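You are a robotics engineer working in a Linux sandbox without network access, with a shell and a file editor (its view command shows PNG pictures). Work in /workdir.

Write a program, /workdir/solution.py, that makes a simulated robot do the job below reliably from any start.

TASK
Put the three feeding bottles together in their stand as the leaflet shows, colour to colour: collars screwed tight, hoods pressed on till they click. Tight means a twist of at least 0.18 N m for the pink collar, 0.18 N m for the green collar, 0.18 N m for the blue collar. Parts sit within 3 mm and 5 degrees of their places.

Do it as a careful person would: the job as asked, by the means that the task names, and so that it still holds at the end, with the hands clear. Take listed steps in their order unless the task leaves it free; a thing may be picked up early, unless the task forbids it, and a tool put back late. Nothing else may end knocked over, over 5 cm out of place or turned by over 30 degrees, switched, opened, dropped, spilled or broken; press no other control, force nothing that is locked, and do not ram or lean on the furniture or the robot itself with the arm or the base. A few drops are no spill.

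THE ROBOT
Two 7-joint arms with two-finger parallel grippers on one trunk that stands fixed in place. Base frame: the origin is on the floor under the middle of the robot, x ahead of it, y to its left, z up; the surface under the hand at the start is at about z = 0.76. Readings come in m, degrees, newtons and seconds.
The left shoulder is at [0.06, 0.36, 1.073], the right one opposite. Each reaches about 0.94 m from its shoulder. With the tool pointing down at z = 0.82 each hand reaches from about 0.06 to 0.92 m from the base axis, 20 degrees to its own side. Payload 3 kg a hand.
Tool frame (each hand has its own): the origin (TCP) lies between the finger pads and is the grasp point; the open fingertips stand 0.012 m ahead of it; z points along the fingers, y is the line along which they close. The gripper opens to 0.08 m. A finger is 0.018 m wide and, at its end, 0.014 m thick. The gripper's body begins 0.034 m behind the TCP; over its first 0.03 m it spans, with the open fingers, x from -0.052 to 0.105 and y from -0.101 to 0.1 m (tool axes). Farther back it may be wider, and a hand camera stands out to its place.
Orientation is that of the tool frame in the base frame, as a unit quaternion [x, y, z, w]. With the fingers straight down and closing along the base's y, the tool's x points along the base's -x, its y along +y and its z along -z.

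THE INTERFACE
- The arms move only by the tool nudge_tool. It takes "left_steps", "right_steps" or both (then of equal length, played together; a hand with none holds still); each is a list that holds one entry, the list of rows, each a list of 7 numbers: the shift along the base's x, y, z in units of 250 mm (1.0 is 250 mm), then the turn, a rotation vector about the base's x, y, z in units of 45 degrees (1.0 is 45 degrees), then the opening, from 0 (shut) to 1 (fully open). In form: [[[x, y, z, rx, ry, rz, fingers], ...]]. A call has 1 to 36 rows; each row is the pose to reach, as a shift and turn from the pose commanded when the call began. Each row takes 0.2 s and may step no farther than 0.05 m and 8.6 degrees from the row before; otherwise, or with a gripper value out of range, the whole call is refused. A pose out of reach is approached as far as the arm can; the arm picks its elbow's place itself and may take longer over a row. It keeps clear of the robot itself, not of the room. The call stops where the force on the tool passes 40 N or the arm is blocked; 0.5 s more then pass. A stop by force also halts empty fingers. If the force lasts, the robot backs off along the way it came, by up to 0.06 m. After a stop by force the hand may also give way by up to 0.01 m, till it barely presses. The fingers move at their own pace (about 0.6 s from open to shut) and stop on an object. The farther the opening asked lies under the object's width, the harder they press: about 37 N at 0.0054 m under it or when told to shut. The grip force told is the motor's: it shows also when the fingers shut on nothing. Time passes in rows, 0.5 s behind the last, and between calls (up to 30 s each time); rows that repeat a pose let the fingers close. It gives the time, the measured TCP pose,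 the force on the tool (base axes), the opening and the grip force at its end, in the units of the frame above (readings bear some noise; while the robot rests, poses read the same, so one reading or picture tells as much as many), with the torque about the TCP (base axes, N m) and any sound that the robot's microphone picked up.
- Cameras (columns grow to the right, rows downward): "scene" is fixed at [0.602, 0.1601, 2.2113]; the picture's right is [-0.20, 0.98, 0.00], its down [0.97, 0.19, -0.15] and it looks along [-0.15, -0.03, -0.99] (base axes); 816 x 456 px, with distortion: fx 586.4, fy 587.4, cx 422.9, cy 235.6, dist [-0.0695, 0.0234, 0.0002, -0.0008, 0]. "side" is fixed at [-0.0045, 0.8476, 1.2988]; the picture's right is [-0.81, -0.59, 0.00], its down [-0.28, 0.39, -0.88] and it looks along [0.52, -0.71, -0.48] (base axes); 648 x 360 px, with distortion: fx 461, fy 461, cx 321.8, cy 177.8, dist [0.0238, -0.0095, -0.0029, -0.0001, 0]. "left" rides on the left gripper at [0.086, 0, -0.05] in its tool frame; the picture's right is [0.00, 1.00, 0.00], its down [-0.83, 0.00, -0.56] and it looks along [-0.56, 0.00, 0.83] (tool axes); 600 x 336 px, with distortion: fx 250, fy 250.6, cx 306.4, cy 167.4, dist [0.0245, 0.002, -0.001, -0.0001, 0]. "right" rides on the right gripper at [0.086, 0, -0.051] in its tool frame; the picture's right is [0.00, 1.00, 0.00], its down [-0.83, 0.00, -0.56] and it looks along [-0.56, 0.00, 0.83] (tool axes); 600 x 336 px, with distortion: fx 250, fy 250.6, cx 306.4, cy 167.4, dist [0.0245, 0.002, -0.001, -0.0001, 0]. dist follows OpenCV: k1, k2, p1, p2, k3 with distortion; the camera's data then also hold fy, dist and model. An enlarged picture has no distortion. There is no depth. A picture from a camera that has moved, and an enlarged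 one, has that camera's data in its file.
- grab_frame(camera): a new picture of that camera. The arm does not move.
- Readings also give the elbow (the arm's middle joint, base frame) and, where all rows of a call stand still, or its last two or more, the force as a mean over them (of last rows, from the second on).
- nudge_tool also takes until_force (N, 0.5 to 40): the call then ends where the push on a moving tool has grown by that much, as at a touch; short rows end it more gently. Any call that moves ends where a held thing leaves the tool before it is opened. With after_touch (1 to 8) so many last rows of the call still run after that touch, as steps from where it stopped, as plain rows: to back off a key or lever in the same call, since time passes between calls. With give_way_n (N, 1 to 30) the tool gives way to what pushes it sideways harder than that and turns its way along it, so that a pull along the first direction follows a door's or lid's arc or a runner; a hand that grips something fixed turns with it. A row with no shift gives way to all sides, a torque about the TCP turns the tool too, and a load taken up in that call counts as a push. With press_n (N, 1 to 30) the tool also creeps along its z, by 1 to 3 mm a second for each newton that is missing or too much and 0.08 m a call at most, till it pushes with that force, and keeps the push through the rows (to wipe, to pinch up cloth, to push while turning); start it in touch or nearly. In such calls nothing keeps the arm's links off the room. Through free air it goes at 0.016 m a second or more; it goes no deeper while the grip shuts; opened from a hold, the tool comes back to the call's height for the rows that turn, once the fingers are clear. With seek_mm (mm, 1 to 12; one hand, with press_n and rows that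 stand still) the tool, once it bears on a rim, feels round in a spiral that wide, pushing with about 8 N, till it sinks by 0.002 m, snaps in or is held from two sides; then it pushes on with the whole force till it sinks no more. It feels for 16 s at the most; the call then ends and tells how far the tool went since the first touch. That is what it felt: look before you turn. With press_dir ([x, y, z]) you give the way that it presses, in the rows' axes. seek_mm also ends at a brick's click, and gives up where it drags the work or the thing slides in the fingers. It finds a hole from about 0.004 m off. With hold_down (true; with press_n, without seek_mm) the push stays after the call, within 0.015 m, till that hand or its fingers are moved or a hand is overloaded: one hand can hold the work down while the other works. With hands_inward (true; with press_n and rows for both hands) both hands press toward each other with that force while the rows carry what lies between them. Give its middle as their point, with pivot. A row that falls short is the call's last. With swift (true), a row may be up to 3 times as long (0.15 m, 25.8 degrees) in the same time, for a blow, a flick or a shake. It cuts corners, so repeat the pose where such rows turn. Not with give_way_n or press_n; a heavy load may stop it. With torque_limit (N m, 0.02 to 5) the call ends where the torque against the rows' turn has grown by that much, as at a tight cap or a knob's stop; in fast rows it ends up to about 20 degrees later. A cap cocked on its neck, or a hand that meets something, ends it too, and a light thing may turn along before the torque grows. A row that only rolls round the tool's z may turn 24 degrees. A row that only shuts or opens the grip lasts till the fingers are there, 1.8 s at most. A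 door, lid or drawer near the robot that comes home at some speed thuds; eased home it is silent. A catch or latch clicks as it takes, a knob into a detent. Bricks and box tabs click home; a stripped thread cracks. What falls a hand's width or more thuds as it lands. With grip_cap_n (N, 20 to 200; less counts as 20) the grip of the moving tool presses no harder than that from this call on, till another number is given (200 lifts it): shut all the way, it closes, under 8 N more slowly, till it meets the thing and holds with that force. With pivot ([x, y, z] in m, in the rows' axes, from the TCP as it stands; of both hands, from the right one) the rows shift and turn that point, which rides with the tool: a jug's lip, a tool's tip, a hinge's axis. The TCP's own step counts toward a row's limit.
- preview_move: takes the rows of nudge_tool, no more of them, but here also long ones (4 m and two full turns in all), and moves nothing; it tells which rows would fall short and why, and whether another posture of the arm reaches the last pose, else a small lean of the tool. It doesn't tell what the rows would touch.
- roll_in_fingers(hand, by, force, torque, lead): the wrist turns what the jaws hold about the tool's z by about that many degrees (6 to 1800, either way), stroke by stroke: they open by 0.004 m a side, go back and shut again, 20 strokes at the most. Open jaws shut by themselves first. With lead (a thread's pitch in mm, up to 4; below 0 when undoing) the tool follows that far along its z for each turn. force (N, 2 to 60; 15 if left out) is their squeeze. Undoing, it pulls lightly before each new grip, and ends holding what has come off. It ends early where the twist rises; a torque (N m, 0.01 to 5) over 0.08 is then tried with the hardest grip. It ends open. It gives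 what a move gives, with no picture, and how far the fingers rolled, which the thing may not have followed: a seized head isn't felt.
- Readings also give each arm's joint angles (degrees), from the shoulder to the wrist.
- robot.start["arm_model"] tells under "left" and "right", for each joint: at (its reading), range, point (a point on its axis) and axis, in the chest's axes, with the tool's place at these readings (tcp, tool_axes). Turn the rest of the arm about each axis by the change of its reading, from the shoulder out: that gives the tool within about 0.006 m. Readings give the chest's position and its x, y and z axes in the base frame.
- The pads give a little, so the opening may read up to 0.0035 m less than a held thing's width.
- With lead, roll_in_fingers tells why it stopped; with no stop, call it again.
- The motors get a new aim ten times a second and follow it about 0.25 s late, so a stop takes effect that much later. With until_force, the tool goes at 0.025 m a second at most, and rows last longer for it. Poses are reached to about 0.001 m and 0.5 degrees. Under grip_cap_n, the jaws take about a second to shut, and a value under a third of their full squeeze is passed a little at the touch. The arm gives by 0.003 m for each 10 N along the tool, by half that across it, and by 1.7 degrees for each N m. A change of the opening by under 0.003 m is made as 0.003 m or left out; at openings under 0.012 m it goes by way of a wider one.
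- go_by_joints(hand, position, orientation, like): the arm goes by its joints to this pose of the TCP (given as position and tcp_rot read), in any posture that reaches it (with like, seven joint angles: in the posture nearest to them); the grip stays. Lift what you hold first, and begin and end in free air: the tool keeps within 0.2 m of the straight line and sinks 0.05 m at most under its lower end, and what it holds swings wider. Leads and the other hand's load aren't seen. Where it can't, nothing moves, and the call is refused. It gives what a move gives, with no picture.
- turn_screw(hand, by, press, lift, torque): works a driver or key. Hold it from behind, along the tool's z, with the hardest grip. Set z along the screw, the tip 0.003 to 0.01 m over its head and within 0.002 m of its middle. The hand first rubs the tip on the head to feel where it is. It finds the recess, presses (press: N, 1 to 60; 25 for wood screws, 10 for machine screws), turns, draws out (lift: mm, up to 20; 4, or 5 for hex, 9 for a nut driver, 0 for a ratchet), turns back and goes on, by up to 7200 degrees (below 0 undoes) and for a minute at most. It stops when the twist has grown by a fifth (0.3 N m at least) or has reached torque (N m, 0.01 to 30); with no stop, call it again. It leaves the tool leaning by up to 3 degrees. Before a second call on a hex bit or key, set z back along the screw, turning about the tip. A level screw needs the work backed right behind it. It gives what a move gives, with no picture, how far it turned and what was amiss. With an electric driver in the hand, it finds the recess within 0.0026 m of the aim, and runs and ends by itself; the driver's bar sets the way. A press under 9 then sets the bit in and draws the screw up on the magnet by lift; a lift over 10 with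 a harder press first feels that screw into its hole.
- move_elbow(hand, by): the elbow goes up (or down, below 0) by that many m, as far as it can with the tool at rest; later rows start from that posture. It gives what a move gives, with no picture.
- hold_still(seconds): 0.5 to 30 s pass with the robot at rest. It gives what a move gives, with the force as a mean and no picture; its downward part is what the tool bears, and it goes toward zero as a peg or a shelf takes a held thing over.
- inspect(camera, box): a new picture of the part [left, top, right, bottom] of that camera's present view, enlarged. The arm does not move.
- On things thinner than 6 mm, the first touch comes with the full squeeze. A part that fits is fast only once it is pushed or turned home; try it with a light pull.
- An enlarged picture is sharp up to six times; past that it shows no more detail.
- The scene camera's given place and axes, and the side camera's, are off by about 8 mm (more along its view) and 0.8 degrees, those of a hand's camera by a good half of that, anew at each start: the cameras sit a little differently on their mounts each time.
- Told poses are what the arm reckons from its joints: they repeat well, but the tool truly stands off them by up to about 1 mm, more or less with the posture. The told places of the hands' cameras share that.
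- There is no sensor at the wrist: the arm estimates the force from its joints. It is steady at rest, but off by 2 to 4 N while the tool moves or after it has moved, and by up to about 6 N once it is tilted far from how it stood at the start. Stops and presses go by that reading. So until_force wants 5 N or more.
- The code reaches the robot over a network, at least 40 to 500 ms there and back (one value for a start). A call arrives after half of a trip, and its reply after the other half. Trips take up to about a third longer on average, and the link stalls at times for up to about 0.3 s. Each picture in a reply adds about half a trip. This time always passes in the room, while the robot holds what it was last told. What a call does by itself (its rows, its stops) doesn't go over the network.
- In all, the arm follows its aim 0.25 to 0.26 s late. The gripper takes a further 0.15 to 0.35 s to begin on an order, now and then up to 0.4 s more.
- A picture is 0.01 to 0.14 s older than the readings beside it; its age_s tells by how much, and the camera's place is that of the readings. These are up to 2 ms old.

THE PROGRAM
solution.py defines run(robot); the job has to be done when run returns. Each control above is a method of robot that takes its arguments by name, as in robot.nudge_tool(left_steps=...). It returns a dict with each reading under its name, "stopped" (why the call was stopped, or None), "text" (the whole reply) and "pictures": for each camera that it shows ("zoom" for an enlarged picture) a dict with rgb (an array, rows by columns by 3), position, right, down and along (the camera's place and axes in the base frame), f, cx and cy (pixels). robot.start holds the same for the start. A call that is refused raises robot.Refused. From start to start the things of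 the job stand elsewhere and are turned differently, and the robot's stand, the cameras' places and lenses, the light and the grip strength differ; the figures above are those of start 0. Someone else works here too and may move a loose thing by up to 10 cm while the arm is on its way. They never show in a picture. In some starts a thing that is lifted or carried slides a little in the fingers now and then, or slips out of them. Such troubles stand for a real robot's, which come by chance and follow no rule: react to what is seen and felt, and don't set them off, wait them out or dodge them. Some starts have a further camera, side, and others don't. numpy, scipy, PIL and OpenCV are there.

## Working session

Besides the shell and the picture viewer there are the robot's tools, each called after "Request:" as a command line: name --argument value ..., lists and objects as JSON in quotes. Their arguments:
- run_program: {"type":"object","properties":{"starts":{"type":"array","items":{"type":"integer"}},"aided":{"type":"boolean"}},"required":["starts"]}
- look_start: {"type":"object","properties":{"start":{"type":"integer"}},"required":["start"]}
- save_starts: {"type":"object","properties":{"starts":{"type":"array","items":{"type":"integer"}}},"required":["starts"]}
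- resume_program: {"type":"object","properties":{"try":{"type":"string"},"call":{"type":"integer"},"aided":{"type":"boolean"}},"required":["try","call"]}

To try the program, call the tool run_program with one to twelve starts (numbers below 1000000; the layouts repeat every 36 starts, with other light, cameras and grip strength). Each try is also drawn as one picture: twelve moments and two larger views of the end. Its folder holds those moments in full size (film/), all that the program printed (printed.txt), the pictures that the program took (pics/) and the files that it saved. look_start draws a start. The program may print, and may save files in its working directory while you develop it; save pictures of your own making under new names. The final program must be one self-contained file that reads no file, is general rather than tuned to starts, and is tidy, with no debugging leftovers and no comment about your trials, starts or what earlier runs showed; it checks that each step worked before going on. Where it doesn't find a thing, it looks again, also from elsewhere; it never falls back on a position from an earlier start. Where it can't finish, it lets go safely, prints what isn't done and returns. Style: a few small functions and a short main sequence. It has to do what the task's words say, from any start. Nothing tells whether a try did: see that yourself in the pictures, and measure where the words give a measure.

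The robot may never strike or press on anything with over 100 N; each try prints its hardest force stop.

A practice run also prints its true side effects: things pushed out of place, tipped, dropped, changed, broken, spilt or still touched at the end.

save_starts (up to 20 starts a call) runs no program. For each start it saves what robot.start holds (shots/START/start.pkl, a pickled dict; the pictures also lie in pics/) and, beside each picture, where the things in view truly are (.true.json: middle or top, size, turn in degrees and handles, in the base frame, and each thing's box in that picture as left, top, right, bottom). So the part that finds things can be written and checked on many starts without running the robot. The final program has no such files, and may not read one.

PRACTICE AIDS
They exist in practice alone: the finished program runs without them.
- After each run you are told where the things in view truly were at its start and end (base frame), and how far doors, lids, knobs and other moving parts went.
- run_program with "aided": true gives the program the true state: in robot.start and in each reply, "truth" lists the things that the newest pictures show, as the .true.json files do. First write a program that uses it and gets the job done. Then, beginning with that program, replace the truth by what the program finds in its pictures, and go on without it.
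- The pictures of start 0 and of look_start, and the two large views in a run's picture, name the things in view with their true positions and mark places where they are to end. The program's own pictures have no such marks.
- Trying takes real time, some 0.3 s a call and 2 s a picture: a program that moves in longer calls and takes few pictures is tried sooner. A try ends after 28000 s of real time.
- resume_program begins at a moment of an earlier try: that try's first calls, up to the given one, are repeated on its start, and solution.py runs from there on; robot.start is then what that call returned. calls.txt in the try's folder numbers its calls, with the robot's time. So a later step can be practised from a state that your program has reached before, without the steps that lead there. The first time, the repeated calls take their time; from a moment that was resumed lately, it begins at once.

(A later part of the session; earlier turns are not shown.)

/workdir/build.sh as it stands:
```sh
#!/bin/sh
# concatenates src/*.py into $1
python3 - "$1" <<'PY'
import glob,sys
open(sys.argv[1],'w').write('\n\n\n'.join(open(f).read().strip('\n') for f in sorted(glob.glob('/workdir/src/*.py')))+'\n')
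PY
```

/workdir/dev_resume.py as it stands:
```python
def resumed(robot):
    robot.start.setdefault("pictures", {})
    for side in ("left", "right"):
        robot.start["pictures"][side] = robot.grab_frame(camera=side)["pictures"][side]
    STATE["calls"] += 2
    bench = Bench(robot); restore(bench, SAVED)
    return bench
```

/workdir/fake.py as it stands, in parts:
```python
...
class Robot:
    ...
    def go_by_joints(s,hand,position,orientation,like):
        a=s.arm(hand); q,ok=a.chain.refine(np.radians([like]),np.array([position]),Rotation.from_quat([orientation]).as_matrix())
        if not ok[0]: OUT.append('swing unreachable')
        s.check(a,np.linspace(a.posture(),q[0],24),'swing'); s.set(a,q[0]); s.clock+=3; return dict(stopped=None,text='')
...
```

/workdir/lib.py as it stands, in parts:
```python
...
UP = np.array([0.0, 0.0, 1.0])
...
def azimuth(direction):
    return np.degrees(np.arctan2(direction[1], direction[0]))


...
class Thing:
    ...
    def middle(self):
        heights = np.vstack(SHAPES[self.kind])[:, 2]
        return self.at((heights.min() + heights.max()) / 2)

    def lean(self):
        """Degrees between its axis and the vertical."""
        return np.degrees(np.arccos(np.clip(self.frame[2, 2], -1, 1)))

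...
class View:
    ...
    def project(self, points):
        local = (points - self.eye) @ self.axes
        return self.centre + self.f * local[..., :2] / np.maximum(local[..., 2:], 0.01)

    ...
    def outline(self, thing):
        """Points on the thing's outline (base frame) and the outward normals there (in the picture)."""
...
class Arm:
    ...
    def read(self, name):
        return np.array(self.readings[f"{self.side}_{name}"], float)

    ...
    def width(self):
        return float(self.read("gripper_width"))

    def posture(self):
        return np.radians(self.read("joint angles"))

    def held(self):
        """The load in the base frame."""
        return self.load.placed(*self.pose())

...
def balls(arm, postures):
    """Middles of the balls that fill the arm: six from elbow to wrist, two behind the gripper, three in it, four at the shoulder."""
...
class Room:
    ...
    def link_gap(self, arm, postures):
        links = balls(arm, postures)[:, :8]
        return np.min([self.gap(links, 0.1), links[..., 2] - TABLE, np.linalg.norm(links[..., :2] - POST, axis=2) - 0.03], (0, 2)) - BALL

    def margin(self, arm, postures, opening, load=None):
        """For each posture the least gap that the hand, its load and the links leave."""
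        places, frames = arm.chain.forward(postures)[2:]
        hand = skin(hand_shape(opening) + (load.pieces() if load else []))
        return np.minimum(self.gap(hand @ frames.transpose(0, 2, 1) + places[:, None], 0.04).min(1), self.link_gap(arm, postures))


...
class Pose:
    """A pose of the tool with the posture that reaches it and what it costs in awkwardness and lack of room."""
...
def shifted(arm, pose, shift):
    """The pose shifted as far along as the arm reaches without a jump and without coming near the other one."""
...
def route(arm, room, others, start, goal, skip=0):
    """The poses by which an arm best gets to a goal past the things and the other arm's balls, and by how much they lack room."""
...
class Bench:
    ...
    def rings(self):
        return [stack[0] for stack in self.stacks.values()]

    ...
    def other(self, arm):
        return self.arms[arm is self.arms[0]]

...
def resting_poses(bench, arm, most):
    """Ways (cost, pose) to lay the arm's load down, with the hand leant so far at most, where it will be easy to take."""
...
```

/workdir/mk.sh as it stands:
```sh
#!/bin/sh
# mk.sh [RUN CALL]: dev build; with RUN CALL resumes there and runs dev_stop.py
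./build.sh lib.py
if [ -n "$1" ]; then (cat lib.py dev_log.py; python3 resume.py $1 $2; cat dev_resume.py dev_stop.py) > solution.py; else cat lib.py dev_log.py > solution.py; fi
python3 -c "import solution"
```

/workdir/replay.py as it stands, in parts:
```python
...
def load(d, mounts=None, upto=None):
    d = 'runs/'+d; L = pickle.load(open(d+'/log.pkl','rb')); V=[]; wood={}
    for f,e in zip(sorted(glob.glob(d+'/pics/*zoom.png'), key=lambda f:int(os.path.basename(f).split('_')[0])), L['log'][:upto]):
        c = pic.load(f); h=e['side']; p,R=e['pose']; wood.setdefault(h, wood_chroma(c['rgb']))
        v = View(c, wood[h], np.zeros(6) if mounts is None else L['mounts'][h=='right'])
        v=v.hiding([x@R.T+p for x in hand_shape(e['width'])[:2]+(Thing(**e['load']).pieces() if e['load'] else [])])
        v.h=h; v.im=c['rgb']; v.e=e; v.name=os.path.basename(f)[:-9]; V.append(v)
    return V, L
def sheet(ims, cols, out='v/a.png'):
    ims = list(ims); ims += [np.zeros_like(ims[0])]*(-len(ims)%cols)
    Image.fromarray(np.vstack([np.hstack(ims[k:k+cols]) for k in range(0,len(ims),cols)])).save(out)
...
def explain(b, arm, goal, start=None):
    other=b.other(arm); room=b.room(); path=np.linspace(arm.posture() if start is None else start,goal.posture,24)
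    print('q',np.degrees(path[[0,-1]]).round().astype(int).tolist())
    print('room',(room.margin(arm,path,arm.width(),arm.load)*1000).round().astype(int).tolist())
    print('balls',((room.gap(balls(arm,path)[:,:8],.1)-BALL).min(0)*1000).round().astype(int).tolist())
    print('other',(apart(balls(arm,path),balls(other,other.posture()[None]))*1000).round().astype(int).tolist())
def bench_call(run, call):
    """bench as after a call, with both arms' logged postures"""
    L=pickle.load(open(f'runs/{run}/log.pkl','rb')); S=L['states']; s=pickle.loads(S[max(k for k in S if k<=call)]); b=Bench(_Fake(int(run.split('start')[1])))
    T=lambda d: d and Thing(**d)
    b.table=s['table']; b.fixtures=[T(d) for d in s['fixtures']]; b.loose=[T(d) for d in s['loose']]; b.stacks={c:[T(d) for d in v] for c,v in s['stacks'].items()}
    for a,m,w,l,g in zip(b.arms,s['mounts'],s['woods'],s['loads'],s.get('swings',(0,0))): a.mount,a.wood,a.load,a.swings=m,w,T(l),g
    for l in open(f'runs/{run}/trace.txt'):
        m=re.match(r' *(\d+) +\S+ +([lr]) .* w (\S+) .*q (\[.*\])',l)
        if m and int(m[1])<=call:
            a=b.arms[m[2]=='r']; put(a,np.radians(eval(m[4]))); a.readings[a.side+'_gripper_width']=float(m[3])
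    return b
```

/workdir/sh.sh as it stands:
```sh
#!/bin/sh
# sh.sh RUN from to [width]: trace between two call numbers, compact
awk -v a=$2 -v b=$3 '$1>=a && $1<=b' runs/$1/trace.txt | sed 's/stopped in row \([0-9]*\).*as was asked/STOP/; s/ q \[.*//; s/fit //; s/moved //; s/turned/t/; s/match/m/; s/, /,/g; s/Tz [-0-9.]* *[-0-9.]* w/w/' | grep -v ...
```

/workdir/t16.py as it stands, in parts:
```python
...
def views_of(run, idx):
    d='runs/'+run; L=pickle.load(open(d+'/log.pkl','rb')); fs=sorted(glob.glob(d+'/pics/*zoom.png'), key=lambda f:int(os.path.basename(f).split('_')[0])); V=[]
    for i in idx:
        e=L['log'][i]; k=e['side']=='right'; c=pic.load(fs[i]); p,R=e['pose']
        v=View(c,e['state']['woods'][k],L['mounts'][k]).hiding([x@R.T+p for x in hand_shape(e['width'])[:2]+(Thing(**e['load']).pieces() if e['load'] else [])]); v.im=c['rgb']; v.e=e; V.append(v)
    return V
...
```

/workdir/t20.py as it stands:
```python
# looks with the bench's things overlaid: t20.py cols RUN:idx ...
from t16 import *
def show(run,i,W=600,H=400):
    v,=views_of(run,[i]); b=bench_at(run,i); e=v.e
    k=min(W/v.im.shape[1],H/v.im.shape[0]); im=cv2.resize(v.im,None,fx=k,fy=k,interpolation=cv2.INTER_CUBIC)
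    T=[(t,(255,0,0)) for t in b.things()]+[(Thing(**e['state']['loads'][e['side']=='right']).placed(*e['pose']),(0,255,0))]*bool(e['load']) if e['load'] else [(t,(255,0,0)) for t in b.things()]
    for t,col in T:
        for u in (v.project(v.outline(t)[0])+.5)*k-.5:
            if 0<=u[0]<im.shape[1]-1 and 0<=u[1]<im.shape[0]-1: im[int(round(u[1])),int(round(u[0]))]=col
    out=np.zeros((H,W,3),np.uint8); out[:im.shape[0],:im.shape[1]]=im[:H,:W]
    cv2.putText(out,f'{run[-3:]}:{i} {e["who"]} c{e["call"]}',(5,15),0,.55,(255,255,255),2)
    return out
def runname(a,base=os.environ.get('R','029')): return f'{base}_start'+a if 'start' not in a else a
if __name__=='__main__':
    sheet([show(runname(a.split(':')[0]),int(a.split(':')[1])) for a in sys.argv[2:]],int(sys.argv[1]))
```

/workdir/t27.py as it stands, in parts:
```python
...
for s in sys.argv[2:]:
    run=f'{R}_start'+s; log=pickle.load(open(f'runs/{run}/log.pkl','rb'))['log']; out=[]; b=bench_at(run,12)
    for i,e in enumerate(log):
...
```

```bash
cd /workdir; ./sh.sh 030_start51 55 86 170; cat > t29.py <<'E'
from replay import *
b=bench_call('030_start51',80); arm=[a for a in b.arms if a.load][0]
print(arm.side, np.degrees(arm.posture()).round(), arm.pose()[0], arm.held().lean(), arm.held().middle())
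room=b.room(); print(room.margin(arm,arm.posture()[None],arm.width(),arm.load), room.link_gap(arm,arm.posture()[None]))
opts=resting_poses(b,arm,70); print([(round(c,2),p.place.round(3).tolist(),np.degrees(p.posture).round().tolist()) for c,p in opts])
pose=min(opts,key=lambda o:o[0])[1]; g=shifted(arm,pose,.16*UP); explain(b,arm,g)
for skip in (0,1,5): 
    w,l=route(arm,room,balls(b.other(arm),b.other(arm).posture()[None]),Pose(*arm.pose(),arm.posture()),g,skip); print(skip,len(w),l,[p.place.round(2).tolist() for p in w])
explain(b,arm,arm.home)
E
python3 t29.py; grep -n 'go_by_joints' runs/030_start51/calls.txt | tail -5 | cut -c1-400
```

```text
55 r <genexpr> [0.3991,0.2532,1.0173] F [2.3,0.5,-1.3] w 0.0389 
55 DROP green bottle 0.16 [0.3993,0.2534,0.9619] lean 0
56 r jaws [0.3989,0.2533,1.0173] F [2.2,0.4,-0.9] w 0.0449 heard: thud
56 !! DROP green bottle
56 == recover
57 r <genexpr> [0.3799,-0.3104,1.1701] F [1.0,0.3,-0.9] w 0.0449 
58 l <genexpr> [0.5203,0.2006,1.1698] F [-0.4,0.8,-0.3] w 0.0799 
60 l <genexpr> [0.3704,0.5,1.1704] F [-1.1,0.5,-0.4] w 0.0799 
62 r <genexpr> [0.52,-0.1999,1.1701] F [0.8,-0.9,-0.6] w 0.0449 
64 r <genexpr> [0.3598,-0.0197,1.1701] F [2.1,-1.4,-1.9] w 0.0449 
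66 r <genexpr> [0.3794,-0.3108,1.1695] F [1.2,-0.4,0.2] w 0.0449 
67 seen_top blue bottle [-2.2,-0.8,-0.0] t 0.0 m 0.99 [0.4706,0.1145,0.827]
67 == add bottle green
67 == pick left green bottle cost 4.5 open 0.062
68 l <genexpr> [0.3196,0.3661,0.9351] F [-0.8,0.9,0.2] w 0.0799 
70 l jaws [0.3196,0.3661,0.935] F [-0.6,1.0,0.1] w 0.062 
71 l pick [0.3184,0.367,0.8448] F [-0.5,1.6,0.6] w 0.062 
72 pick green bottle [1.1,-1.3,-2.4] t 5.2 m 0.94 [0.3502,0.3206,0.786]
72 pick green bottle [0.1,0.2,0.0] t 0.2 m 0.89 [0.3502,0.3208,0.786]
73 l pick [0.3183,0.3649,0.8318] F [-0.2,1.4,-0.9] w 0.062 
74 l pick [0.3185,0.3644,0.7922] F [-0.4,0.3,-0.2] w 0.062 
75 l jaws [0.3196,0.3647,0.7925] F [-0.3,0.7,0.2] w 0.0389 
76 l rise [0.3189,0.3644,0.9416] F [-1.4,-0.1,-0.5] w 0.0389 
77 check_load green bottle [1.2,0.1,-0.8] t 0.0 m 0.72 [0.0522,0.0001,0.0167]
77 check_load green bottle [3.3,0.8,-5.3] t 2.4 m 0.14 [0.0135,0.0008,0.0477]
77 check_load green bottle [9.4,-0.4,0.7] t 12.1 m 0.29 [0.033,-0.0004,0.0492]
77 check_load green bottle [19.4,1.4,-8.1] t 0.4 m 0.23 [0.0548,0.0014,0.0326]
77 check_load green bottle [7.0,-0.0,-14.4] t 17.1 m 0.84 [0.0517,-0.0,0.0158]
77 check_load green bottle [0.7,-0.0,-1.7] t 2.1 m 0.86 [0.0517,-0.0,0.0158]
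77 check_load green bottle [-2.2,-0.0,12.0] t 12.8 m 0.85 [0.0517,-0.0,0.0158]
77 check_load green bottle [5.0,0.1,15.3] t 3.3 m 0.33 [0.0579,0.0001,0.005]
77 check_load green bottle [0.0,0.0,0.0] t 0.0 m 0.00 [0.0485,0.0,-0.0237]
77 check_load green bottle [-0.3,-0.0,-0.5] t 0.8 m 0.03 [0.0404,-0.0,-0.0359]
77 check_load green bottle [14.0,-0.1,-6.6] t 8.5 m 0.23 [0.0229,-0.0001,0.053]
77 check_load green bottle [10.8,-0.3,-5.8] t 12.8 m 0.27 [0.033,-0.0003,0.0494]
77 check_load green bottle [11.9,-0.6,-5.1] t 9.1 m 0.30 [0.0459,-0.0006,0.0423]
77 check_load green bottle [10.4,0.2,-19.4] t 14.8 m 0.62 [0.0537,0.0002,0.0174]
77 check_load green bottle [2.1,-0.0,-8.4] t 2.1 m 0.86 [0.0517,-0.0,0.0158]
77 check_load green bottle [-0.7,-0.0,5.4] t 12.8 m 0.86 [0.0516,-0.0,0.0158]
77 check_load green bottle [7.1,-0.2,10.9] t 7.6 m 0.38 [0.0586,-0.0002,0.0072]
77 check_load green bottle [0.0,0.0,0.0] t 0.0 m 0.00 [0.047,0.0,-0.017]
77 check_load green bottle [-0.1,-0.0,-0.3] t 0.5 m 0.00 [0.0391,-0.0,-0.0291]
77 == lay_down left
78 l <genexpr> [0.3189,0.3644,0.9416] F [-1.4,-0.1,-0.5] w 0.0389 
79 l <genexpr> [0.3189,0.3644,0.9416] F [-1.4,-0.1,-0.5] w 0.0389 
80 l <genexpr> [0.3189,0.3644,0.9416] F [-1.4,-0.1,-0.5] w 0.0389 
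80 !! there is no free way for the arm
80 == recover
81 l back_off [0.319,0.3639,0.9719] F [-0.7,1.1,-0.4] w 0.0389 
82 l rise [0.319,0.3639,0.9719] F [-0.9,1.0,-0.5] w 0.0389 
82 == lay_down left
83 l <genexpr> [0.319,0.3639,0.9719] F [-0.9,1.0,-0.5] w 0.0389 
84 l <genexpr> [0.319,0.3639,0.9719] F [-0.9,1.0,-0.5] w 0.0389 
85 l <genexpr> [0.319,0.3639,0.9719] F [-0.9,1.0,-0.5] w 0.0389 
85 !! there is no free way for the arm
86 l back_off [0.3199,0.364,0.9838] F [-1.9,0.6,-0.6] w 0.0389 left hand out of reach,approached as far as the arm can: row 2 (row 2: joint 5,6 at its end (1 is at the sh
left [ 35. -26. -26. 162. 152. -26. -23.] [0.31731555 0.36486711 0.94074362] 89.75315256031233 [0.34928841 0.32154457 0.9361451 ]
[0.04] [0.04]
[(np.float64(0.21), [0.315, 0.2, 0.875], [19.0, 23.0, 0.0, 130.0, 18.0, 96.0, -171.0])]
q [[35, -26, -26, 162, 152, -26, -23], [18, 4, 0, 128, 19, 116, -165]]
room [40, 40, 40, 40, 40, 40, 40, 40, 40, 40, 40, 40, 40, 40, 40, 40, 36, 36, 40, 40, 40, 40, 40, 40]
balls [40, 40, 40, 40, 40, 40, 40, 40]
other [472, 468, 464, 460, 456, 452, 447, 435, 410, 387, 366, 348, 334, 325, 320, 320, 316, 301, 292, 289, 291, 298, 309, 310]
0 1 -0.03577708825469017 [[0.32, 0.2, 1.04]]
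1 2 -0.04 [[0.48, 0.16, 1.2], [0.32, 0.2, 1.04]]
5 2 -0.04 [[0.48, 0.31, 1.04], [0.32, 0.2, 1.04]]
q [[35, -26, -26, 162, 152, -26, -23], [-22, -34, 0, 135, -4, 88, -22]]
room [40, 40, 40, 40, 40, 40, 40, 40, 40, 40, 40, 40, 40, 40, 40, 40, 40, 40, 40, 40, 40, 40, 40, 40]
balls [40, 40, 40, 40, 40, 40, 40, 40]
other [472, 472, 471, 469, 468, 466, 465, 464, 463, 462, 462, 461, 461, 461, 461, 461, 461, 462, 462, 463, 462, 456, 451, 445]
60:60 102.5 s go_by_joints
62:62 104.2 s go_by_joints
64:64 106.1 s go_by_joints
66:66 108.1 s go_by_joints
68:68 117.5 s go_by_joints
```

```bash
cd /workdir; for a in 49:88 57:68 56:487 50:469 49:513 52:750 59:565; do s=${a%:*}; c=${a#*:}; awk -v c=$c '$1<=c && / look /' runs/030_start$s/trace.txt | tail -5 | awk '{printf "%s%s ", $4, substr($5,1,1)} END{print ""}' | sed "s/^/$a /"; done
```

```text
49:88 23l 24l 25r 26r 27r 
57:68 18l 19l 20r 21r 22r 
56:487 148l 149l 150r 151r 152r 
50:469 154r 155l 156l 157r 158r 
49:513 122l 123l 124r 125r 126r 
52:750 237r 238l 239l 240r 241r 
59:565 198r 199l 200l 201r 202r 
```

```bash
cd /workdir; cat > t30.py <<'E'
# zoom on the odd loose parts after a survey: t30.py cols START:lookidx:kind ...
from t16 import *
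ims=[]
for a in sys.argv[2:]:
    s,i,kind=a.split(':'); run=os.environ.get('R','030')+'_start'+s; i=int(i)
    v,=views_of(run,[i]); L=pickle.load(open(f'runs/{run}/log.pkl','rb')); c=L['log'][i]['call']
    nxt=[int(l.split()[0]) for l in open(f'runs/{run}/trace.txt') if '!!' in l and int(l.split()[0])>=c][0]
    S=L['states']; b=bench_call(run,min(k for k in S if k>nxt))
    t=max([t for t in b.loose if t.kind==kind],key=lambda t:t.lean())
    print(s,t,t.middle().round(3),round(t.lean()),round(azimuth(t.frame[:,2])),round(t.match,2),'stand',b.rings()[1].place.round(3),round(azimuth(b.rings()[1].frame[:,0])))
    k=4; u=v.project(t.middle()); half=np.array([75,50])
    M=np.array([[k,0,k*(half[0]-u[0])],[0,k,k*(half[1]-u[1])]]); im=cv2.warpAffine(v.im,M,(600,400),flags=cv2.INTER_CUBIC)
    for p in (v.project(v.outline(t)[0])-u+half)*k:
        if 0<=p[0]<599 and 0<=p[1]<399: im[int(p[1]):int(p[1])+2,int(p[0]):int(p[0])+2]=(255,0,0)
    cv2.putText(im,a,(5,15),0,.55,(255,255,255),2); ims.append(im)
sheet(ims,int(sys.argv[1]))
E
python3 t30.py 3 49:23:bottle 57:18:bottle 56:148:teat 50:157:collar 49:125:hood 59:201:collar
```

```text
49 pink bottle [0.515 0.144 0.795] 99 -59 0.69 stand [0.474 0.09  0.76 ] 87
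57 green bottle [0.635 0.241 0.787] 93 64 0.97 stand [0.534 0.062 0.76 ] 93
56 teat [0.64  0.275 0.777] 116 -150 0.64 stand [0.579 0.163 0.76 ] 94
50 blue collar [ 0.443 -0.05   0.77 ] 180 0 0.97 stand [0.479 0.096 0.76 ] 91
49 green hood [ 0.531 -0.049  0.784] 105 84 1.0 stand [0.476 0.091 0.76 ] 87
59 pink collar [ 0.54  -0.019  0.77 ] 180 0 0.98 stand [0.43  0.119 0.76 ] 89
```

View /workdir/v/a.png

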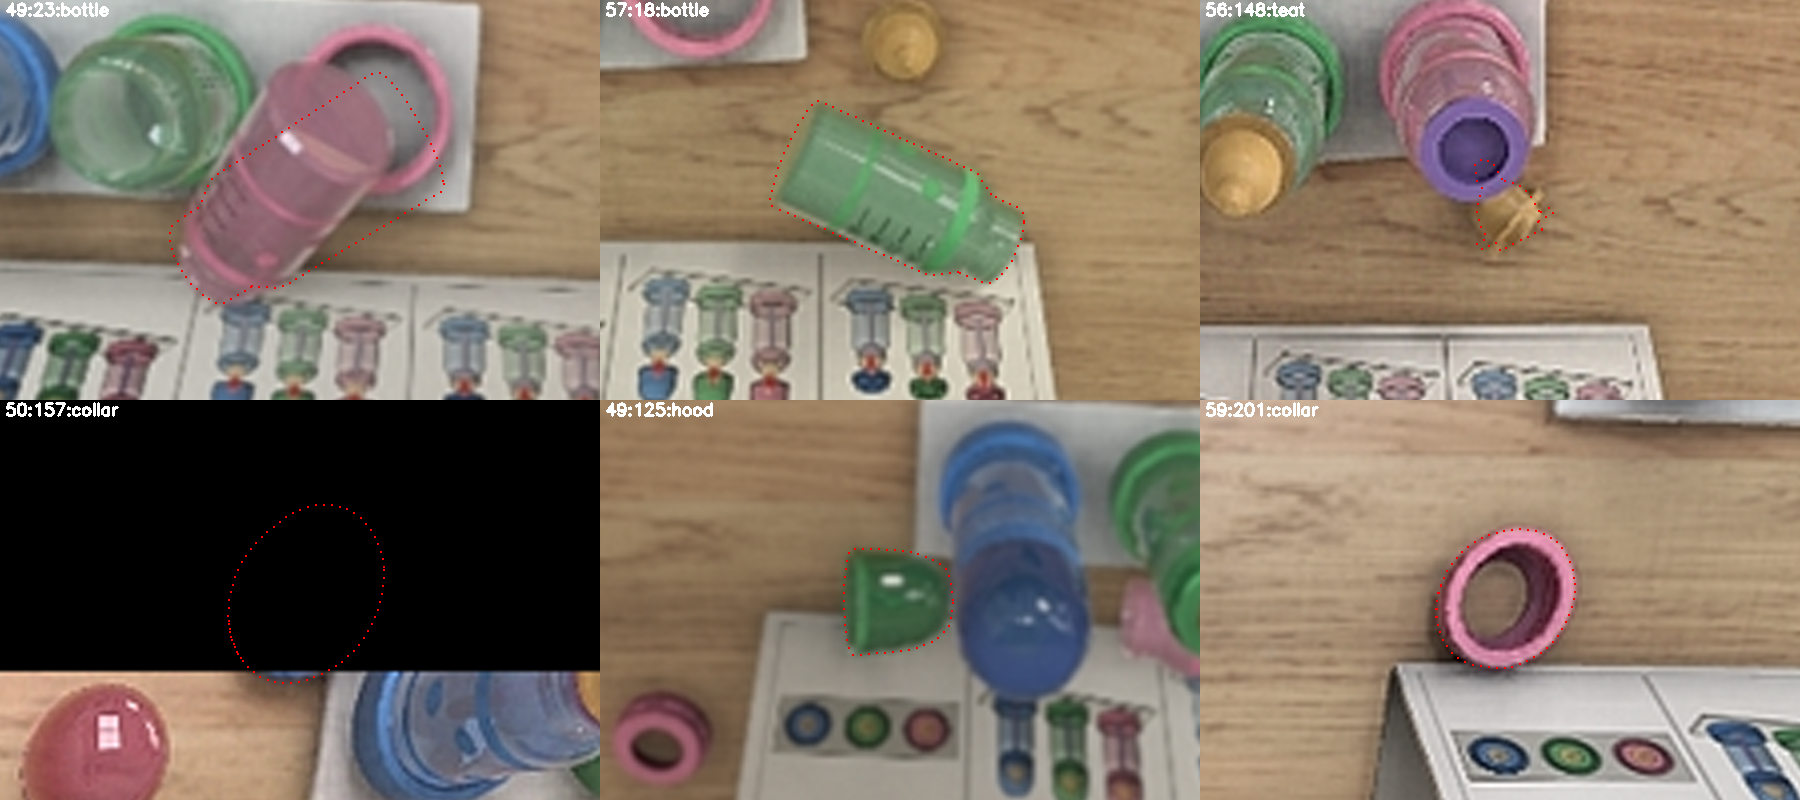

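```bash
cd /workdir; awk '$1>=66 && $1<=82' runs/030_start51/trace.txt | grep ' q ' | sed 's/F \[.*w [0-9.]*//' | cut -c1-200; awk '$1>=139 && $1<=140' runs/029_start45/trace.txt | grep ' q ' | sed 's/F \[.*q / /';  python3 - <<'E'
import re,glob,numpy as np
rows=[]
for f in glob.glob('runs/030_*/trace.txt'):
    last={}
    for l in open(f):
        m=re.match(r' *(\d+) +(\S+) +([lr]) (\S+) .*?(\[.*?\]) F .* q (\[.*\])',l)
        if not m: continue
        q=np.array(eval(m[6])); p=np.array(eval(m[5]))
        if m[3] in last and m[4] in('rise','pick','line_up','lay_down'):
            q0,p0=last[m[3]]
            if np.linalg.norm(p-p0)>.1: rows.append((abs(q[2]-q0[2]),q0[2],q[2],m[4],f[9:16],m[1],q0.tolist(),q.tolist()))
        last[m[3]]=q,p
rows.sort(reverse=True); print(len(rows),np.percentile([r[0] for r in rows],[50,90,99]))
for r in rows[:8]: print(r[3:])
print([ (int(r[1]),int(r[2])) for r in rows if abs(r[1])>15][:30])
E
```

```text
  66  108.1   r <genexpr>  [0.3794, -0.3108, 1.1695]   q [8, -36, 0, 137, 1, 90, 8]
  68  117.5   l <genexpr>  [0.3196, 0.3661, 0.9351]   q [34, -25, -28, 162, 155, -24, -30]
  70  119.0   l jaws  [0.3196, 0.3661, 0.935]   q [34, -25, -28, 162, 155, -24, -30]
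  71  120.7   l pick  [0.3184, 0.367, 0.8448]   q [35, -7, -29, 165, 153, -3, -26]
  73  122.6   l pick  [0.3183, 0.3649, 0.8318]   q [35, -3, -29, 164, 155, 0, -25]
  74  125.0   l pick  [0.3185, 0.3644, 0.7922]   q [30, 7, -23, 163, 159, 8, -28]
  75  126.9   l jaws  [0.3196, 0.3647, 0.7925]   q [30, 7, -23, 163, 159, 8, -27]
  76  128.9   l rise  [0.3189, 0.3644, 0.9416]   q [35, -26, -26, 162, 152, -26, -23]
  78  128.9   l <genexpr>  [0.3189, 0.3644, 0.9416]   q [35, -26, -26, 162, 152, -26, -23]
  79  128.9   l <genexpr>  [0.3189, 0.3644, 0.9416]   q [35, -26, -26, 162, 152, -26, -23]
  80  128.9   l <genexpr>  [0.3189, 0.3644, 0.9416]   q [35, -26, -26, 162, 152, -26, -23]
  81  132.0   l back_off  [0.319, 0.3639, 0.9719]   q [36, -31, -26, 160, 153, -32, -24]
  82  133.7   l rise  [0.319, 0.3639, 0.9719]   q [36, -31, -26, 160, 153, -32, -24]
 139  234.5   l rise  [0.5239, 0.0933, 1.0693]  [26, -2, 3, 121, 4, 61, -93]
 140  237.0   l park  [0.3928, 0.4827, 1.1651]  [-19, -32, 0, 134, -4, 85, -27]
583 [ 1.    4.   13.18]
('rise', 'start53', '706', [68, 47, -17, 109, 63, -25, -20], [99, 48, -53, 114, 76, -3, -21])
('rise', 'start48', '693', [-16, 61, 49, 105, -118, -4, 50], [6, 36, 24, 104, -108, -24, 65])
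('pick', 'start52', '275', [69, 7, -4, 132, -42, 14, -123], [82, 29, -21, 123, -80, -1, -81])
('rise', 'start52', '278', [81, 23, -19, 128, -76, 2, -86], [70, 8, -4, 135, -47, 12, -117])
('rise', 'start49', '441', [125, 54, -67, 136, -6, 21, 101], [136, 46, -82, 137, -9, 29, 94])
('rise', 'start50', '214', [71, 41, -8, 103, -56, 8, -105], [61, 25, 6, 107, -43, 20, -122])
('pick', 'start59', '267', [69, 34, 2, 81, -6, 76, -22], [59, 46, 15, 85, -17, 62, -15])
('rise', 'start57', '530', [124, 82, -64, 126, 90, 10, 8], [130, 77, -77, 131, 79, 17, 10])
[(-17, -53), (49, 24), (-19, -4), (-67, -82), (-64, -77), (-35, -46), (-62, -72), (-61, -70), (-58, -62), (-17, -14), (-23, -26), (-59, -62), (19, 18), (-16, -15), (-41, -42), (-16, -16), (-30, -30)]
```

```bash
cd /workdir; cat dev_resume.py; cat resume.py; cat > dev_stop.py <<'E'
def dev_run(robot):
    bench = resumed(robot); arm = bench.arms[0]
    def go(pose, like=True):
        try:
            r = robot.go_by_joints(hand="left", position=pose.place.tolist(), orientation=Rotation.from_matrix(pose.frame).as_quat().tolist(), **({"like": np.degrees(pose.posture).tolist()} if like else {}))
            arm.readings.update(r); print("ok", r["left_joint angles"], r["text"][:200]); return True
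        except robot.Refused as e:
            print("refused", str(e)[:600])
    print(arm.read("joint angles"))
    go(arm.home) or go(arm.home, False)
E
./mk.sh 030_start51 76
```

```text
def resumed(robot):
    robot.start.setdefault("pictures", {})
    for side in ("left", "right"):
        robot.start["pictures"][side] = robot.grab_frame(camera=side)["pictures"][side]
    STATE["calls"] += 2
    bench = Bench(robot); restore(bench, SAVED)
    return bench
"""resume.py RUN CALL -> prints dev code that restores the bench as it was after that call"""
import pickle,sys,base64,zlib
S=pickle.load(open(f'runs/{sys.argv[1]}/log.pkl','rb'))['states']; s=S[min(k for k in S if k>=int(sys.argv[2]))]
print('import base64,zlib\nSAVED=pickle.loads(zlib.decompress(base64.b64decode(%r)))\nSTATE["calls"]=%s'%(base64.b64encode(zlib.compress(s)),sys.argv[2]))
```

Request:
resume_program --try "030_start51" --call 76

```text
start 51: the program ran to its end; ended at 129 s after 4 calls; force stops 0; side effects: wh fb bottle green is still touched; picture: runs/031_start51/film.png
truly, at the start (base frame, m): bottle stand middle [0.396, 0.077, 0.776], turned 26.0 degrees; pink feeding bottle middle [0.482, 0.297, 0.817], turned -99.0 degrees; vent tube middle [0.285, 0.447, 0.775], turned -134.0 degrees; teat middle [0.304, -0.342, 0.782], turned 8.0 degrees; green feeding bottle middle [0.393, 0.279, 0.817], turned -76.0 degrees; vent tube middle [0.595, 0.496, 0.771], turned -69.0 degrees; teat middle [0.591, -0.26, 0.782], turned -174.0 degrees; blue feeding bottle middle [0.307, 0.269, 0.817], turned -147.0 degrees; vent tube middle [0.443, 0.45, 0.778], turned 36.0 degrees; teat middle [0.452, -0.069, 0.782], turned 97.0 degrees; pink collar middle [0.519, -0.196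, 0.769], turned -88.0 degrees; pink hood middle [0.439, -0.282, 0.785], turned 96.0 degrees; green collar middle [0.305, -0.171, 0.769], turned -74.0 degrees; green hood middle [0.561, -0.382, 0.785], turned 124.0 degrees; blue collar middle [0.357, -0.081, 0.769], turned -124.0 degrees; blue hood middle [0.282, -0.256, 0.785], turned -21.0 degrees
truly, at the end (base frame, m): bottle stand middle [0.396, 0.077, 0.776], turned 26.0 degrees; pink feeding bottle middle [0.482, 0.297, 0.817], turned -99.0 degrees; vent tube middle [0.285, 0.447, 0.775], turned -134.0 degrees; teat middle [0.304, -0.342, 0.782], turned 8.0 degrees; green feeding bottle middle [0.352, 0.32, 0.936], turned -145.0 degrees; vent tube middle [0.595, 0.496, 0.771], turned -69.0 degrees; teat middle [0.591, -0.26, 0.782], turned -174.0 degrees; blue feeding bottle middle [0.472, 0.114, 0.827], turned -164.0 degrees; vent tube middle [0.443, 0.45, 0.778], turned 36.0 degrees; teat middle [0.452, -0.069, 0.782], turned 97.0 degrees; pink collar middle [0.519, -0.196, 0.769], turned -88.0 degrees; pink hood middle [0.439, -0.282, 0.785], turned 96.0 degrees; green collar middle [0.305, -0.171, 0.769], turned -74.0 degrees; green hood middle [0.561, -0.382, 0.785], turned 124.0 degrees; blue collar middle [0.357, -0.081, 0.769], turned -124.0 degrees; blue hood middle [0.282, -0.256, 0.785], turned -21.0 degrees
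[ 35.4 -26.2 -26.5 161.8 152.  -26.1 -23.1]
refused it found no way there; nothing moved
refused it found no way there; nothing moved
real 6 sim 128.9
```

```bash
cd /workdir; awk '$1>=166 && $1<=176' runs/030_start52/trace.txt | grep -v 'fit \| look' | sed 's/F \[.*w [0-9.]*//' | cut -c1-200; python3 - <<'E'
import re,glob,numpy as np
Q=[]
for f in glob.glob('runs/0[23]*/trace.txt'):
    if f[5:8] not in('029','030'): continue
    for l in open(f):
        m=re.match(r' *(\d+) +(\S+) +([lr]) (\S+) .*?(\[.*?\]) F .* q (\[.*\])',l)
        if m and '030_start51' not in f: Q.append((m[4],eval(m[6])))
q=np.array([x[1] for x in Q]); print(q.min(0),q.max(0)); print(np.percentile(np.abs(q[:,4]),[50,90,99,99.9]))
for n,x in Q:
    if abs(x[4])>125 and n=='<genexpr>': print(n,x)
E
./sh.sh 030_start58 570 660 150 | grep -v 'check_load\|seen_top' | head -70
```

```text
 166  329.6   l pick  [0.439, 0.6354, 0.8401]   q [-36, 20, 0, 128, -3, 54, -180]
 168  331.3   l pick  [0.4417, 0.6361, 0.8231]   q [-36, 22, 0, 127, -3, 52, -180]
 169  334.1   l pick  [0.4409, 0.637, 0.783]   q [-36, 27, 0, 126, -3, 47, -179]
 170  336.3   l jaws  [0.441, 0.6368, 0.7831]   q [-36, 27, 0, 126, -3, 47, -180]
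 171  339.1   l rise  [0.4409, 0.637, 0.9833]   q [-36, 5, 1, 123, -2, 73, -181]
 172  339.1 == line_up left blue
 172  339.1 !! there is no free way for the arm
 172  339.1 == recover
 173  342.4   l back_off  [0.4404, 0.637, 1.0133]   q [-36, 3, 1, 121, -2, 77, -181]
 174  344.4   l rise  [0.4413, 0.6365, 1.1132]   q [-35, -2, 0, 111, -2, 91, -181]
 174  344.4 == lay_down left
 175  347.8   l <genexpr>  [0.3821, 0.4075, 0.9452]   q [-13, -17, 0, 156, 12, 59, -156]
[ -56  -46 -164   22 -129  -33 -203] [162  84  55 167 165 149 112]
[  3.  26. 162. 165.]
570 r take_collar [0.5847,0.1524,0.905] F [1.2,-0.8,-1.2] w 0.064 
571 r jaws [0.5845,0.1526,0.9051] F [0.7,-1.6,-0.7] w 0.0467 
572 r press {'press_n': 20,'torque_limit': 1.0} [0.5848,0.1539,0.902] F [-3.7,-3.9,18.8] w 0.0467 
573 r jaws [0.5843,0.1532,0.9021] F [-0.4,-0.7,0.4] w 0.0465 
574 r jaws [0.5842,0.1525,0.9013] F [0.7,-2.1,-1.2] w 0.0636 
575 r release_collar [0.5843,0.153,0.9034] F [-0.4,-2.0,-1.3] w 0.0636 
576 r take_collar [0.5848,0.1522,0.9033] F [0.4,-0.6,-0.8] w 0.0636 
577 r jaws [0.5846,0.1522,0.9033] F [0.3,-0.5,-0.7] w 0.0465 
578 r press {'press_n': 20,'torque_limit': 1.0} [0.5855,0.1537,0.9001] F [-4.8,-4.1,19.0] w 0.0464 
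579 r jaws [0.5845,0.1525,0.9001] F [0.2,-0.7,2.0] w 0.0464 
580 r jaws [0.5846,0.1527,0.8993] F [-0.7,-2.0,1.0] w 0.0642 
581 r release_collar [0.5847,0.1521,0.9028] F [-0.9,-1.4,2.7] w 0.0644 
582 r take_collar [0.5842,0.1523,0.9027] F [-0.7,-2.6,3.9] w 0.0644 
583 r jaws [0.5837,0.1549,0.9103] F [-0.1,-2.2,2.4] w 0.0 stopped in row 2 (right hand): the held thing left the tool; the commanded pose is now the
583 !! the part slipped out of the fingers
583 == recover
584 r jaws [0.5839,0.1543,0.9097] F [0.4,-2.3,1.3] w 0.0181 
585 r back_off [0.5837,0.1543,0.9397] F [-0.6,-1.9,0.6] w 0.0181 
586 r rise [0.5838,0.1543,1.0396] F [1.6,-2.4,-1.3] w 0.0181 
587 r <genexpr> [0.3796,-0.3101,1.1695] F [-1.1,-1.4,-0.3] w 0.0181 
588 l <genexpr> [0.5198,0.2001,1.1698] F [1.3,-2.2,2.0] w 0.0464 
590 l <genexpr> [0.3708,0.4993,1.1699] F [1.7,-3.0,1.0] w 0.0464 
592 r <genexpr> [0.5207,-0.1995,1.1701] F [-1.2,-1.5,0.1] w 0.0181 
594 r <genexpr> [0.3596,-0.0202,1.1701] F [0.5,-1.2,0.6] w 0.0181 
596 r <genexpr> [0.3798,-0.3103,1.1699] F [-0.7,-1.6,0.8] w 0.0181 
598 l <genexpr> [0.3306,0.2496,1.1704] F [0.4,-3.1,1.1] w 0.0464 
600 l <genexpr> [0.6002,0.4503,1.1702] F [-0.3,-3.5,0.1] w 0.0464 
602 l <genexpr> [0.3697,0.5003,1.1707] F [-0.4,-2.9,0.0] w 0.0464 
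603 r <genexpr> [0.6202,-0.2199,1.1698] F [-0.9,-1.2,-0.9] w 0.0181 
605 r <genexpr> [0.5995,0.0004,1.1698] F [-0.6,-0.5,-1.5] w 0.0181 
606 note_perched flange [0.0,0.0,0.0] t 0.0 m 0.00 [0.5847,0.1523,0.8905]
606 == straighten green
607 r <genexpr> [0.3799,-0.3107,1.17] F [0.4,-1.8,-1.5] w 0.0181 
608 l <genexpr> [0.6547,0.1434,0.9655] F [0.0,-3.7,0.3] w 0.0464 
609 l jaws [0.6546,0.1435,0.9653] F [0.2,-3.6,0.3] w 0.0724 
610 l touch [0.6261,0.1478,0.887] F [0.4,-1.6,0.1] w 0.0724 STOP; the 
611 l jaws [0.6265,0.1478,0.888] F [0.8,-1.4,-0.7] w 0.0507 
612 l straighten [0.5919,0.1508,0.8904] F [2.0,-3.0,2.6] w 0.0488 STOP; the 
613 l jaws [0.5919,0.1508,0.8901] F [2.4,-3.5,3.4] w 0.0718 
614 l rise [0.5921,0.151,0.9897] F [-0.1,-2.9,1.4] w 0.0718 
614 == recover
615 l back_off [0.5925,0.151,1.0198] F [-0.5,-3.2,-0.9] w 0.0718 
616 l rise [0.5927,0.1515,1.1196] F [0.8,-4.3,-1.0] w 0.0718 
617 l <genexpr> [0.3689,0.5003,1.17] F [2.2,-1.9,0.1] w 0.0718 
618 l <genexpr> [0.5198,0.2002,1.1703] F [0.0,-1.4,0.6] w 0.0718 
620 l <genexpr> [0.3704,0.5003,1.1699] F [-1.5,-2.6,-0.9] w 0.0718 
622 r <genexpr> [0.5203,-0.2002,1.1694] F [-0.5,-1.9,-1.4] w 0.0181 
624 r <genexpr> [0.3599,-0.0205,1.17] F [0.1,-2.7,-0.5] w 0.0181 
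626 r <genexpr> [0.38,-0.31,1.1697] F [-0.9,-1.2,-0.3] w 0.0181 
628 l <genexpr> [0.3301,0.2495,1.1697] F [2.0,-1.9,-0.7] w 0.0718 
630 l <genexpr> [0.6002,0.4505,1.1698] F [0.9,-2.8,-0.2] w 0.0718 
632 l <genexpr> [0.3698,0.5,1.1693] F [1.3,-1.6,-0.2] w 0.0718 
633 r <genexpr> [0.6195,-0.22,1.1703] F [-1.3,-3.1,-0.3] w 0.0181 
635 r <genexpr> [0.6007,-0.0008,1.17] F [-0.2,-1.5,-1.7] w 0.0181 
636 == add bottle green
636 == pick right green bottle cost 0.0 open 0.062
637 r <genexpr> [0.5843,0.1523,1.1006] F [-0.3,-1.2,-1.6] w 0.0181 
639 r jaws [0.5836,0.1536,1.1004] F [1.2,-2.1,-0.1] w 0.0623 
640 r pick [0.5847,0.1527,0.9557] F [-0.1,-0.8,-0.7] w 0.0623 
641 pick green bottle [-4.9,-1.2,-2.0] t 6.4 m 0.44 [0.5785,0.1516,0.8434]
641 pick green bottle [-0.1,0.1,0.0] t 0.0 m 0.39 [0.5784,0.1517,0.8434]
642 r pick [0.5837,0.1546,0.9375] F [-0.6,-0.7,-1.9] w 0.0623 
643 r pick [0.5859,0.1552,0.8981] F [1.1,-1.6,-1.6] w 0.0623 
644 r jaws [0.5859,0.1552,0.8982] F [1.1,-1.6,-1.6] w 0.0517 
645 r rise [0.5854,0.1548,1.0485] F [1.8,-1.7,-2.4] w 0.0517 
645 == line_up right green
646 r <genexpr> [0.5859,0.1533,0.9751] F [-1.5,-1.7,-1.5] w 0.0517 
648 r line_up [0.5857,0.1537,0.9282] F [-1.7,-1.3,-2.2] w 0.0517 
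649 note_top blue ring [-2.4,-0.7,0.0] t 0.0 m 0.97 [0.5566,0.0697,0.781]
650 r line_up [0.5838,0.1525,0.9179] F [0.2,-2.1,6.1] w 0.0515 
```

```bash
cd /workdir; awk '$1>=520 && $1<=583' runs/030_start58/trace.txt | grep -v 'check_load\|seen_top\|release_collar\|take_collar' | sed 's/ q \[.*//; s/{.*}//' | tr -s ' ' | cut -c1-140 | tail -48; awk '$1>=583 && $1<=642' runs/030_start58/trace.txt | grep ' look ' | awk '{printf "%s:%s%s ", $1,$4, substr($5,1,1)}'
```

```text
 523 860.0 r jaws [0.6053, 0.2338, 0.9063] F [-0.1, -1.9, 0.0] Tz 0.07 w 0.0638 
 524 861.6 r rise [0.6053, 0.2339, 0.987] F [1.6, -0.2, -1.9] Tz 0.02 w 0.0638 
 524 861.6 == run_down blue
 525 866.1 r <genexpr> [0.5594, 0.0699, 0.9844] F [-0.2, 0.1, -0.4] Tz 0.13 w 0.0638 
 526 866.1 look 157 right confirm
 527 867.2 r jaws [0.5593, 0.07, 0.9842] F [-0.2, 0.1, -0.3] Tz 0.13 w 0.0638 
 528 868.9 r run_down [0.5589, 0.0704, 0.9097] F [-0.7, -1.1, -1.4] Tz 0.12 w 0.0638 
 530 871.8 r jaws [0.5591, 0.0703, 0.9053] F [0.0, -1.1, -1.3] Tz -0.02 w 0.0469 
 531 874.8 r press [0.5602, 0.0719, 0.9015] F [-3.1, -2.4, 19.2] Tz -0.09 -0.12 w 0.0469 
 532 875.8 r jaws [0.5588, 0.0698, 0.9021] F [0.7, -1.2, 0.2] Tz -0.11 w 0.0469 
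 533 877.2 r jaws [0.5589, 0.0698, 0.9022] F [1.0, -1.7, -0.7] Tz -0.03 w 0.0638 
 536 882.5 r jaws [0.5588, 0.0704, 0.9045] F [1.2, -1.4, -1.7] Tz 0.05 w 0.0464 
 537 885.5 r press [0.5603, 0.0716, 0.8995] F [-3.8, -2.5, 20.8] Tz 0.09 -0.01 w 0.0458 
 538 886.5 r jaws [0.5595, 0.07, 0.9014] F [0.5, -0.4, -1.2] Tz 0.06 w 0.0458 
 539 887.8 r jaws [0.5595, 0.07, 0.9014] F [0.7, -0.6, -1.3] Tz 0.06 w 0.0638 
 542 893.1 r jaws [0.5595, 0.0697, 0.9036] F [-0.8, -2.1, 0.6] Tz 0.21 w 0.0469 
 543 896.1 r press [0.5602, 0.0717, 0.8983] F [-2.0, -1.3, 16.9] Tz -0.06 -0.07 w 0.0469 
 544 897.1 r jaws [0.5589, 0.0699, 0.8985] F [-0.3, 0.1, -0.8] Tz -0.01 w 0.0469 
 545 898.5 r jaws [0.5591, 0.0694, 0.8984] F [-0.4, -0.6, -0.3] Tz -0.06 w 0.064 
 548 903.8 r jaws [0.5592, 0.0703, 0.9013] F [-1.0, -3.3, 0.4] Tz -0.12 w 0.046 
 549 906.8 r press [0.5594, 0.072, 0.8965] F [-2.5, -0.8, 19.5] Tz -0.07 -0.04 w 0.0458 
 550 907.8 r jaws [0.559, 0.0699, 0.8974] F [1.7, -0.4, -1.3] Tz -0.13 w 0.0458 
 551 909.2 r jaws [0.559, 0.0699, 0.8974] F [0.9, -1.7, -1.0] Tz -0.09 w 0.0638 
 554 914.9 r jaws [0.559, 0.0704, 0.8995] F [0.0, -1.7, -0.8] Tz 0.04 w 0.0469 
 555 917.9 r press [0.5594, 0.0725, 0.8965] F [-4.1, -2.5, 20.6] Tz 0.14 -0.04 w 0.0469 
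 556 918.9 r jaws [0.5584, 0.0706, 0.8972] F [2.0, 0.5, -2.4] Tz 0.17 w 0.0469 
 557 920.3 r jaws [0.5587, 0.0707, 0.8984] F [1.8, 0.3, -1.4] Tz 0.12 w 0.064 
 560 925.5 r jaws [0.559, 0.07, 0.899] F [0.8, 0.4, -1.8] Tz 0.01 w 0.0462 
 561 928.5 r press [0.5597, 0.0725, 0.8965] F [-3.9, -2.8, 20.3] Tz 0.02 -0.03 w 0.046 
 562 929.5 r jaws [0.5587, 0.0705, 0.8971] F [-0.2, -0.3, -1.1] Tz -0.17 w 0.046 
 563 930.9 r jaws [0.5587, 0.0705, 0.8971] F [0.2, -1.6, -2.1] Tz -0.19 w 0.064 
 565 933.5 r rise [0.559, 0.0699, 0.9793] F [0.7, -1.5, 0.1] Tz -0.05 w 0.064 
 565 933.5 == run_down green
 566 938.3 r <genexpr> [0.5847, 0.152, 0.9838] F [0.5, -0.2, -2.5] Tz 0.0 w 0.064 
 567 938.3 look 158 right confirm
 568 939.5 r jaws [0.5846, 0.1521, 0.9836] F [0.4, -0.4, -2.6] Tz 0.0 w 0.064 
 569 941.1 r run_down [0.5846, 0.1523, 0.9091] F [0.9, -1.7, -2.3] Tz -0.02 w 0.064 
 571 944.0 r jaws [0.5845, 0.1526, 0.9051] F [0.7, -1.6, -0.7] Tz 0.13 w 0.0467 
 572 947.0 r press [0.5848, 0.1539, 0.902] F [-3.7, -3.9, 18.8] Tz -0.05 -0.13 w 0.0467 
 573 947.9 r jaws [0.5843, 0.1532, 0.9021] F [-0.4, -0.7, 0.4] Tz 0.03 w 0.0465 
 574 949.3 r jaws [0.5842, 0.1525, 0.9013] F [0.7, -2.1, -1.2] Tz -0.06 w 0.0636 
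 577 954.7 r jaws [0.5846, 0.1522, 0.9033] F [0.3, -0.5, -0.7] Tz 0.02 w 0.0465 
 578 957.7 r press [0.5855, 0.1537, 0.9001] F [-4.8, -4.1, 19.0] Tz -0.05 -0.06 w 0.0464 
 579 958.6 r jaws [0.5845, 0.1525, 0.9001] F [0.2, -0.7, 2.0] Tz -0.02 w 0.0464 
 580 960.0 r jaws [0.5846, 0.1527, 0.8993] F [-0.7, -2.0, 1.0] Tz -0.04 w 0.0642 
 583 965.6 r jaws [0.5837, 0.1549, 0.9103] F [-0.1, -2.2, 2.4] Tz 0.05 w 0.0 stopped in row 2 (right hand): the held thing left the tool; th
 583 965.6 !! the part slipped out of the fingers
 583 965.6 == recover
589:159l 591:160l 593:161r 595:162r 597:163r 599:164l 601:165l 604:166r 606:167r 619:168l 621:169l 623:170r 625:171r 627:172r 629:173l 631:174l 634:175r 636:176r 638:177r 641:178r 
```

```bash
cd /workdir; R=030 python3 t20.py 2 58:158 58:159 58:168 58:178
```

```text
(no output)
```

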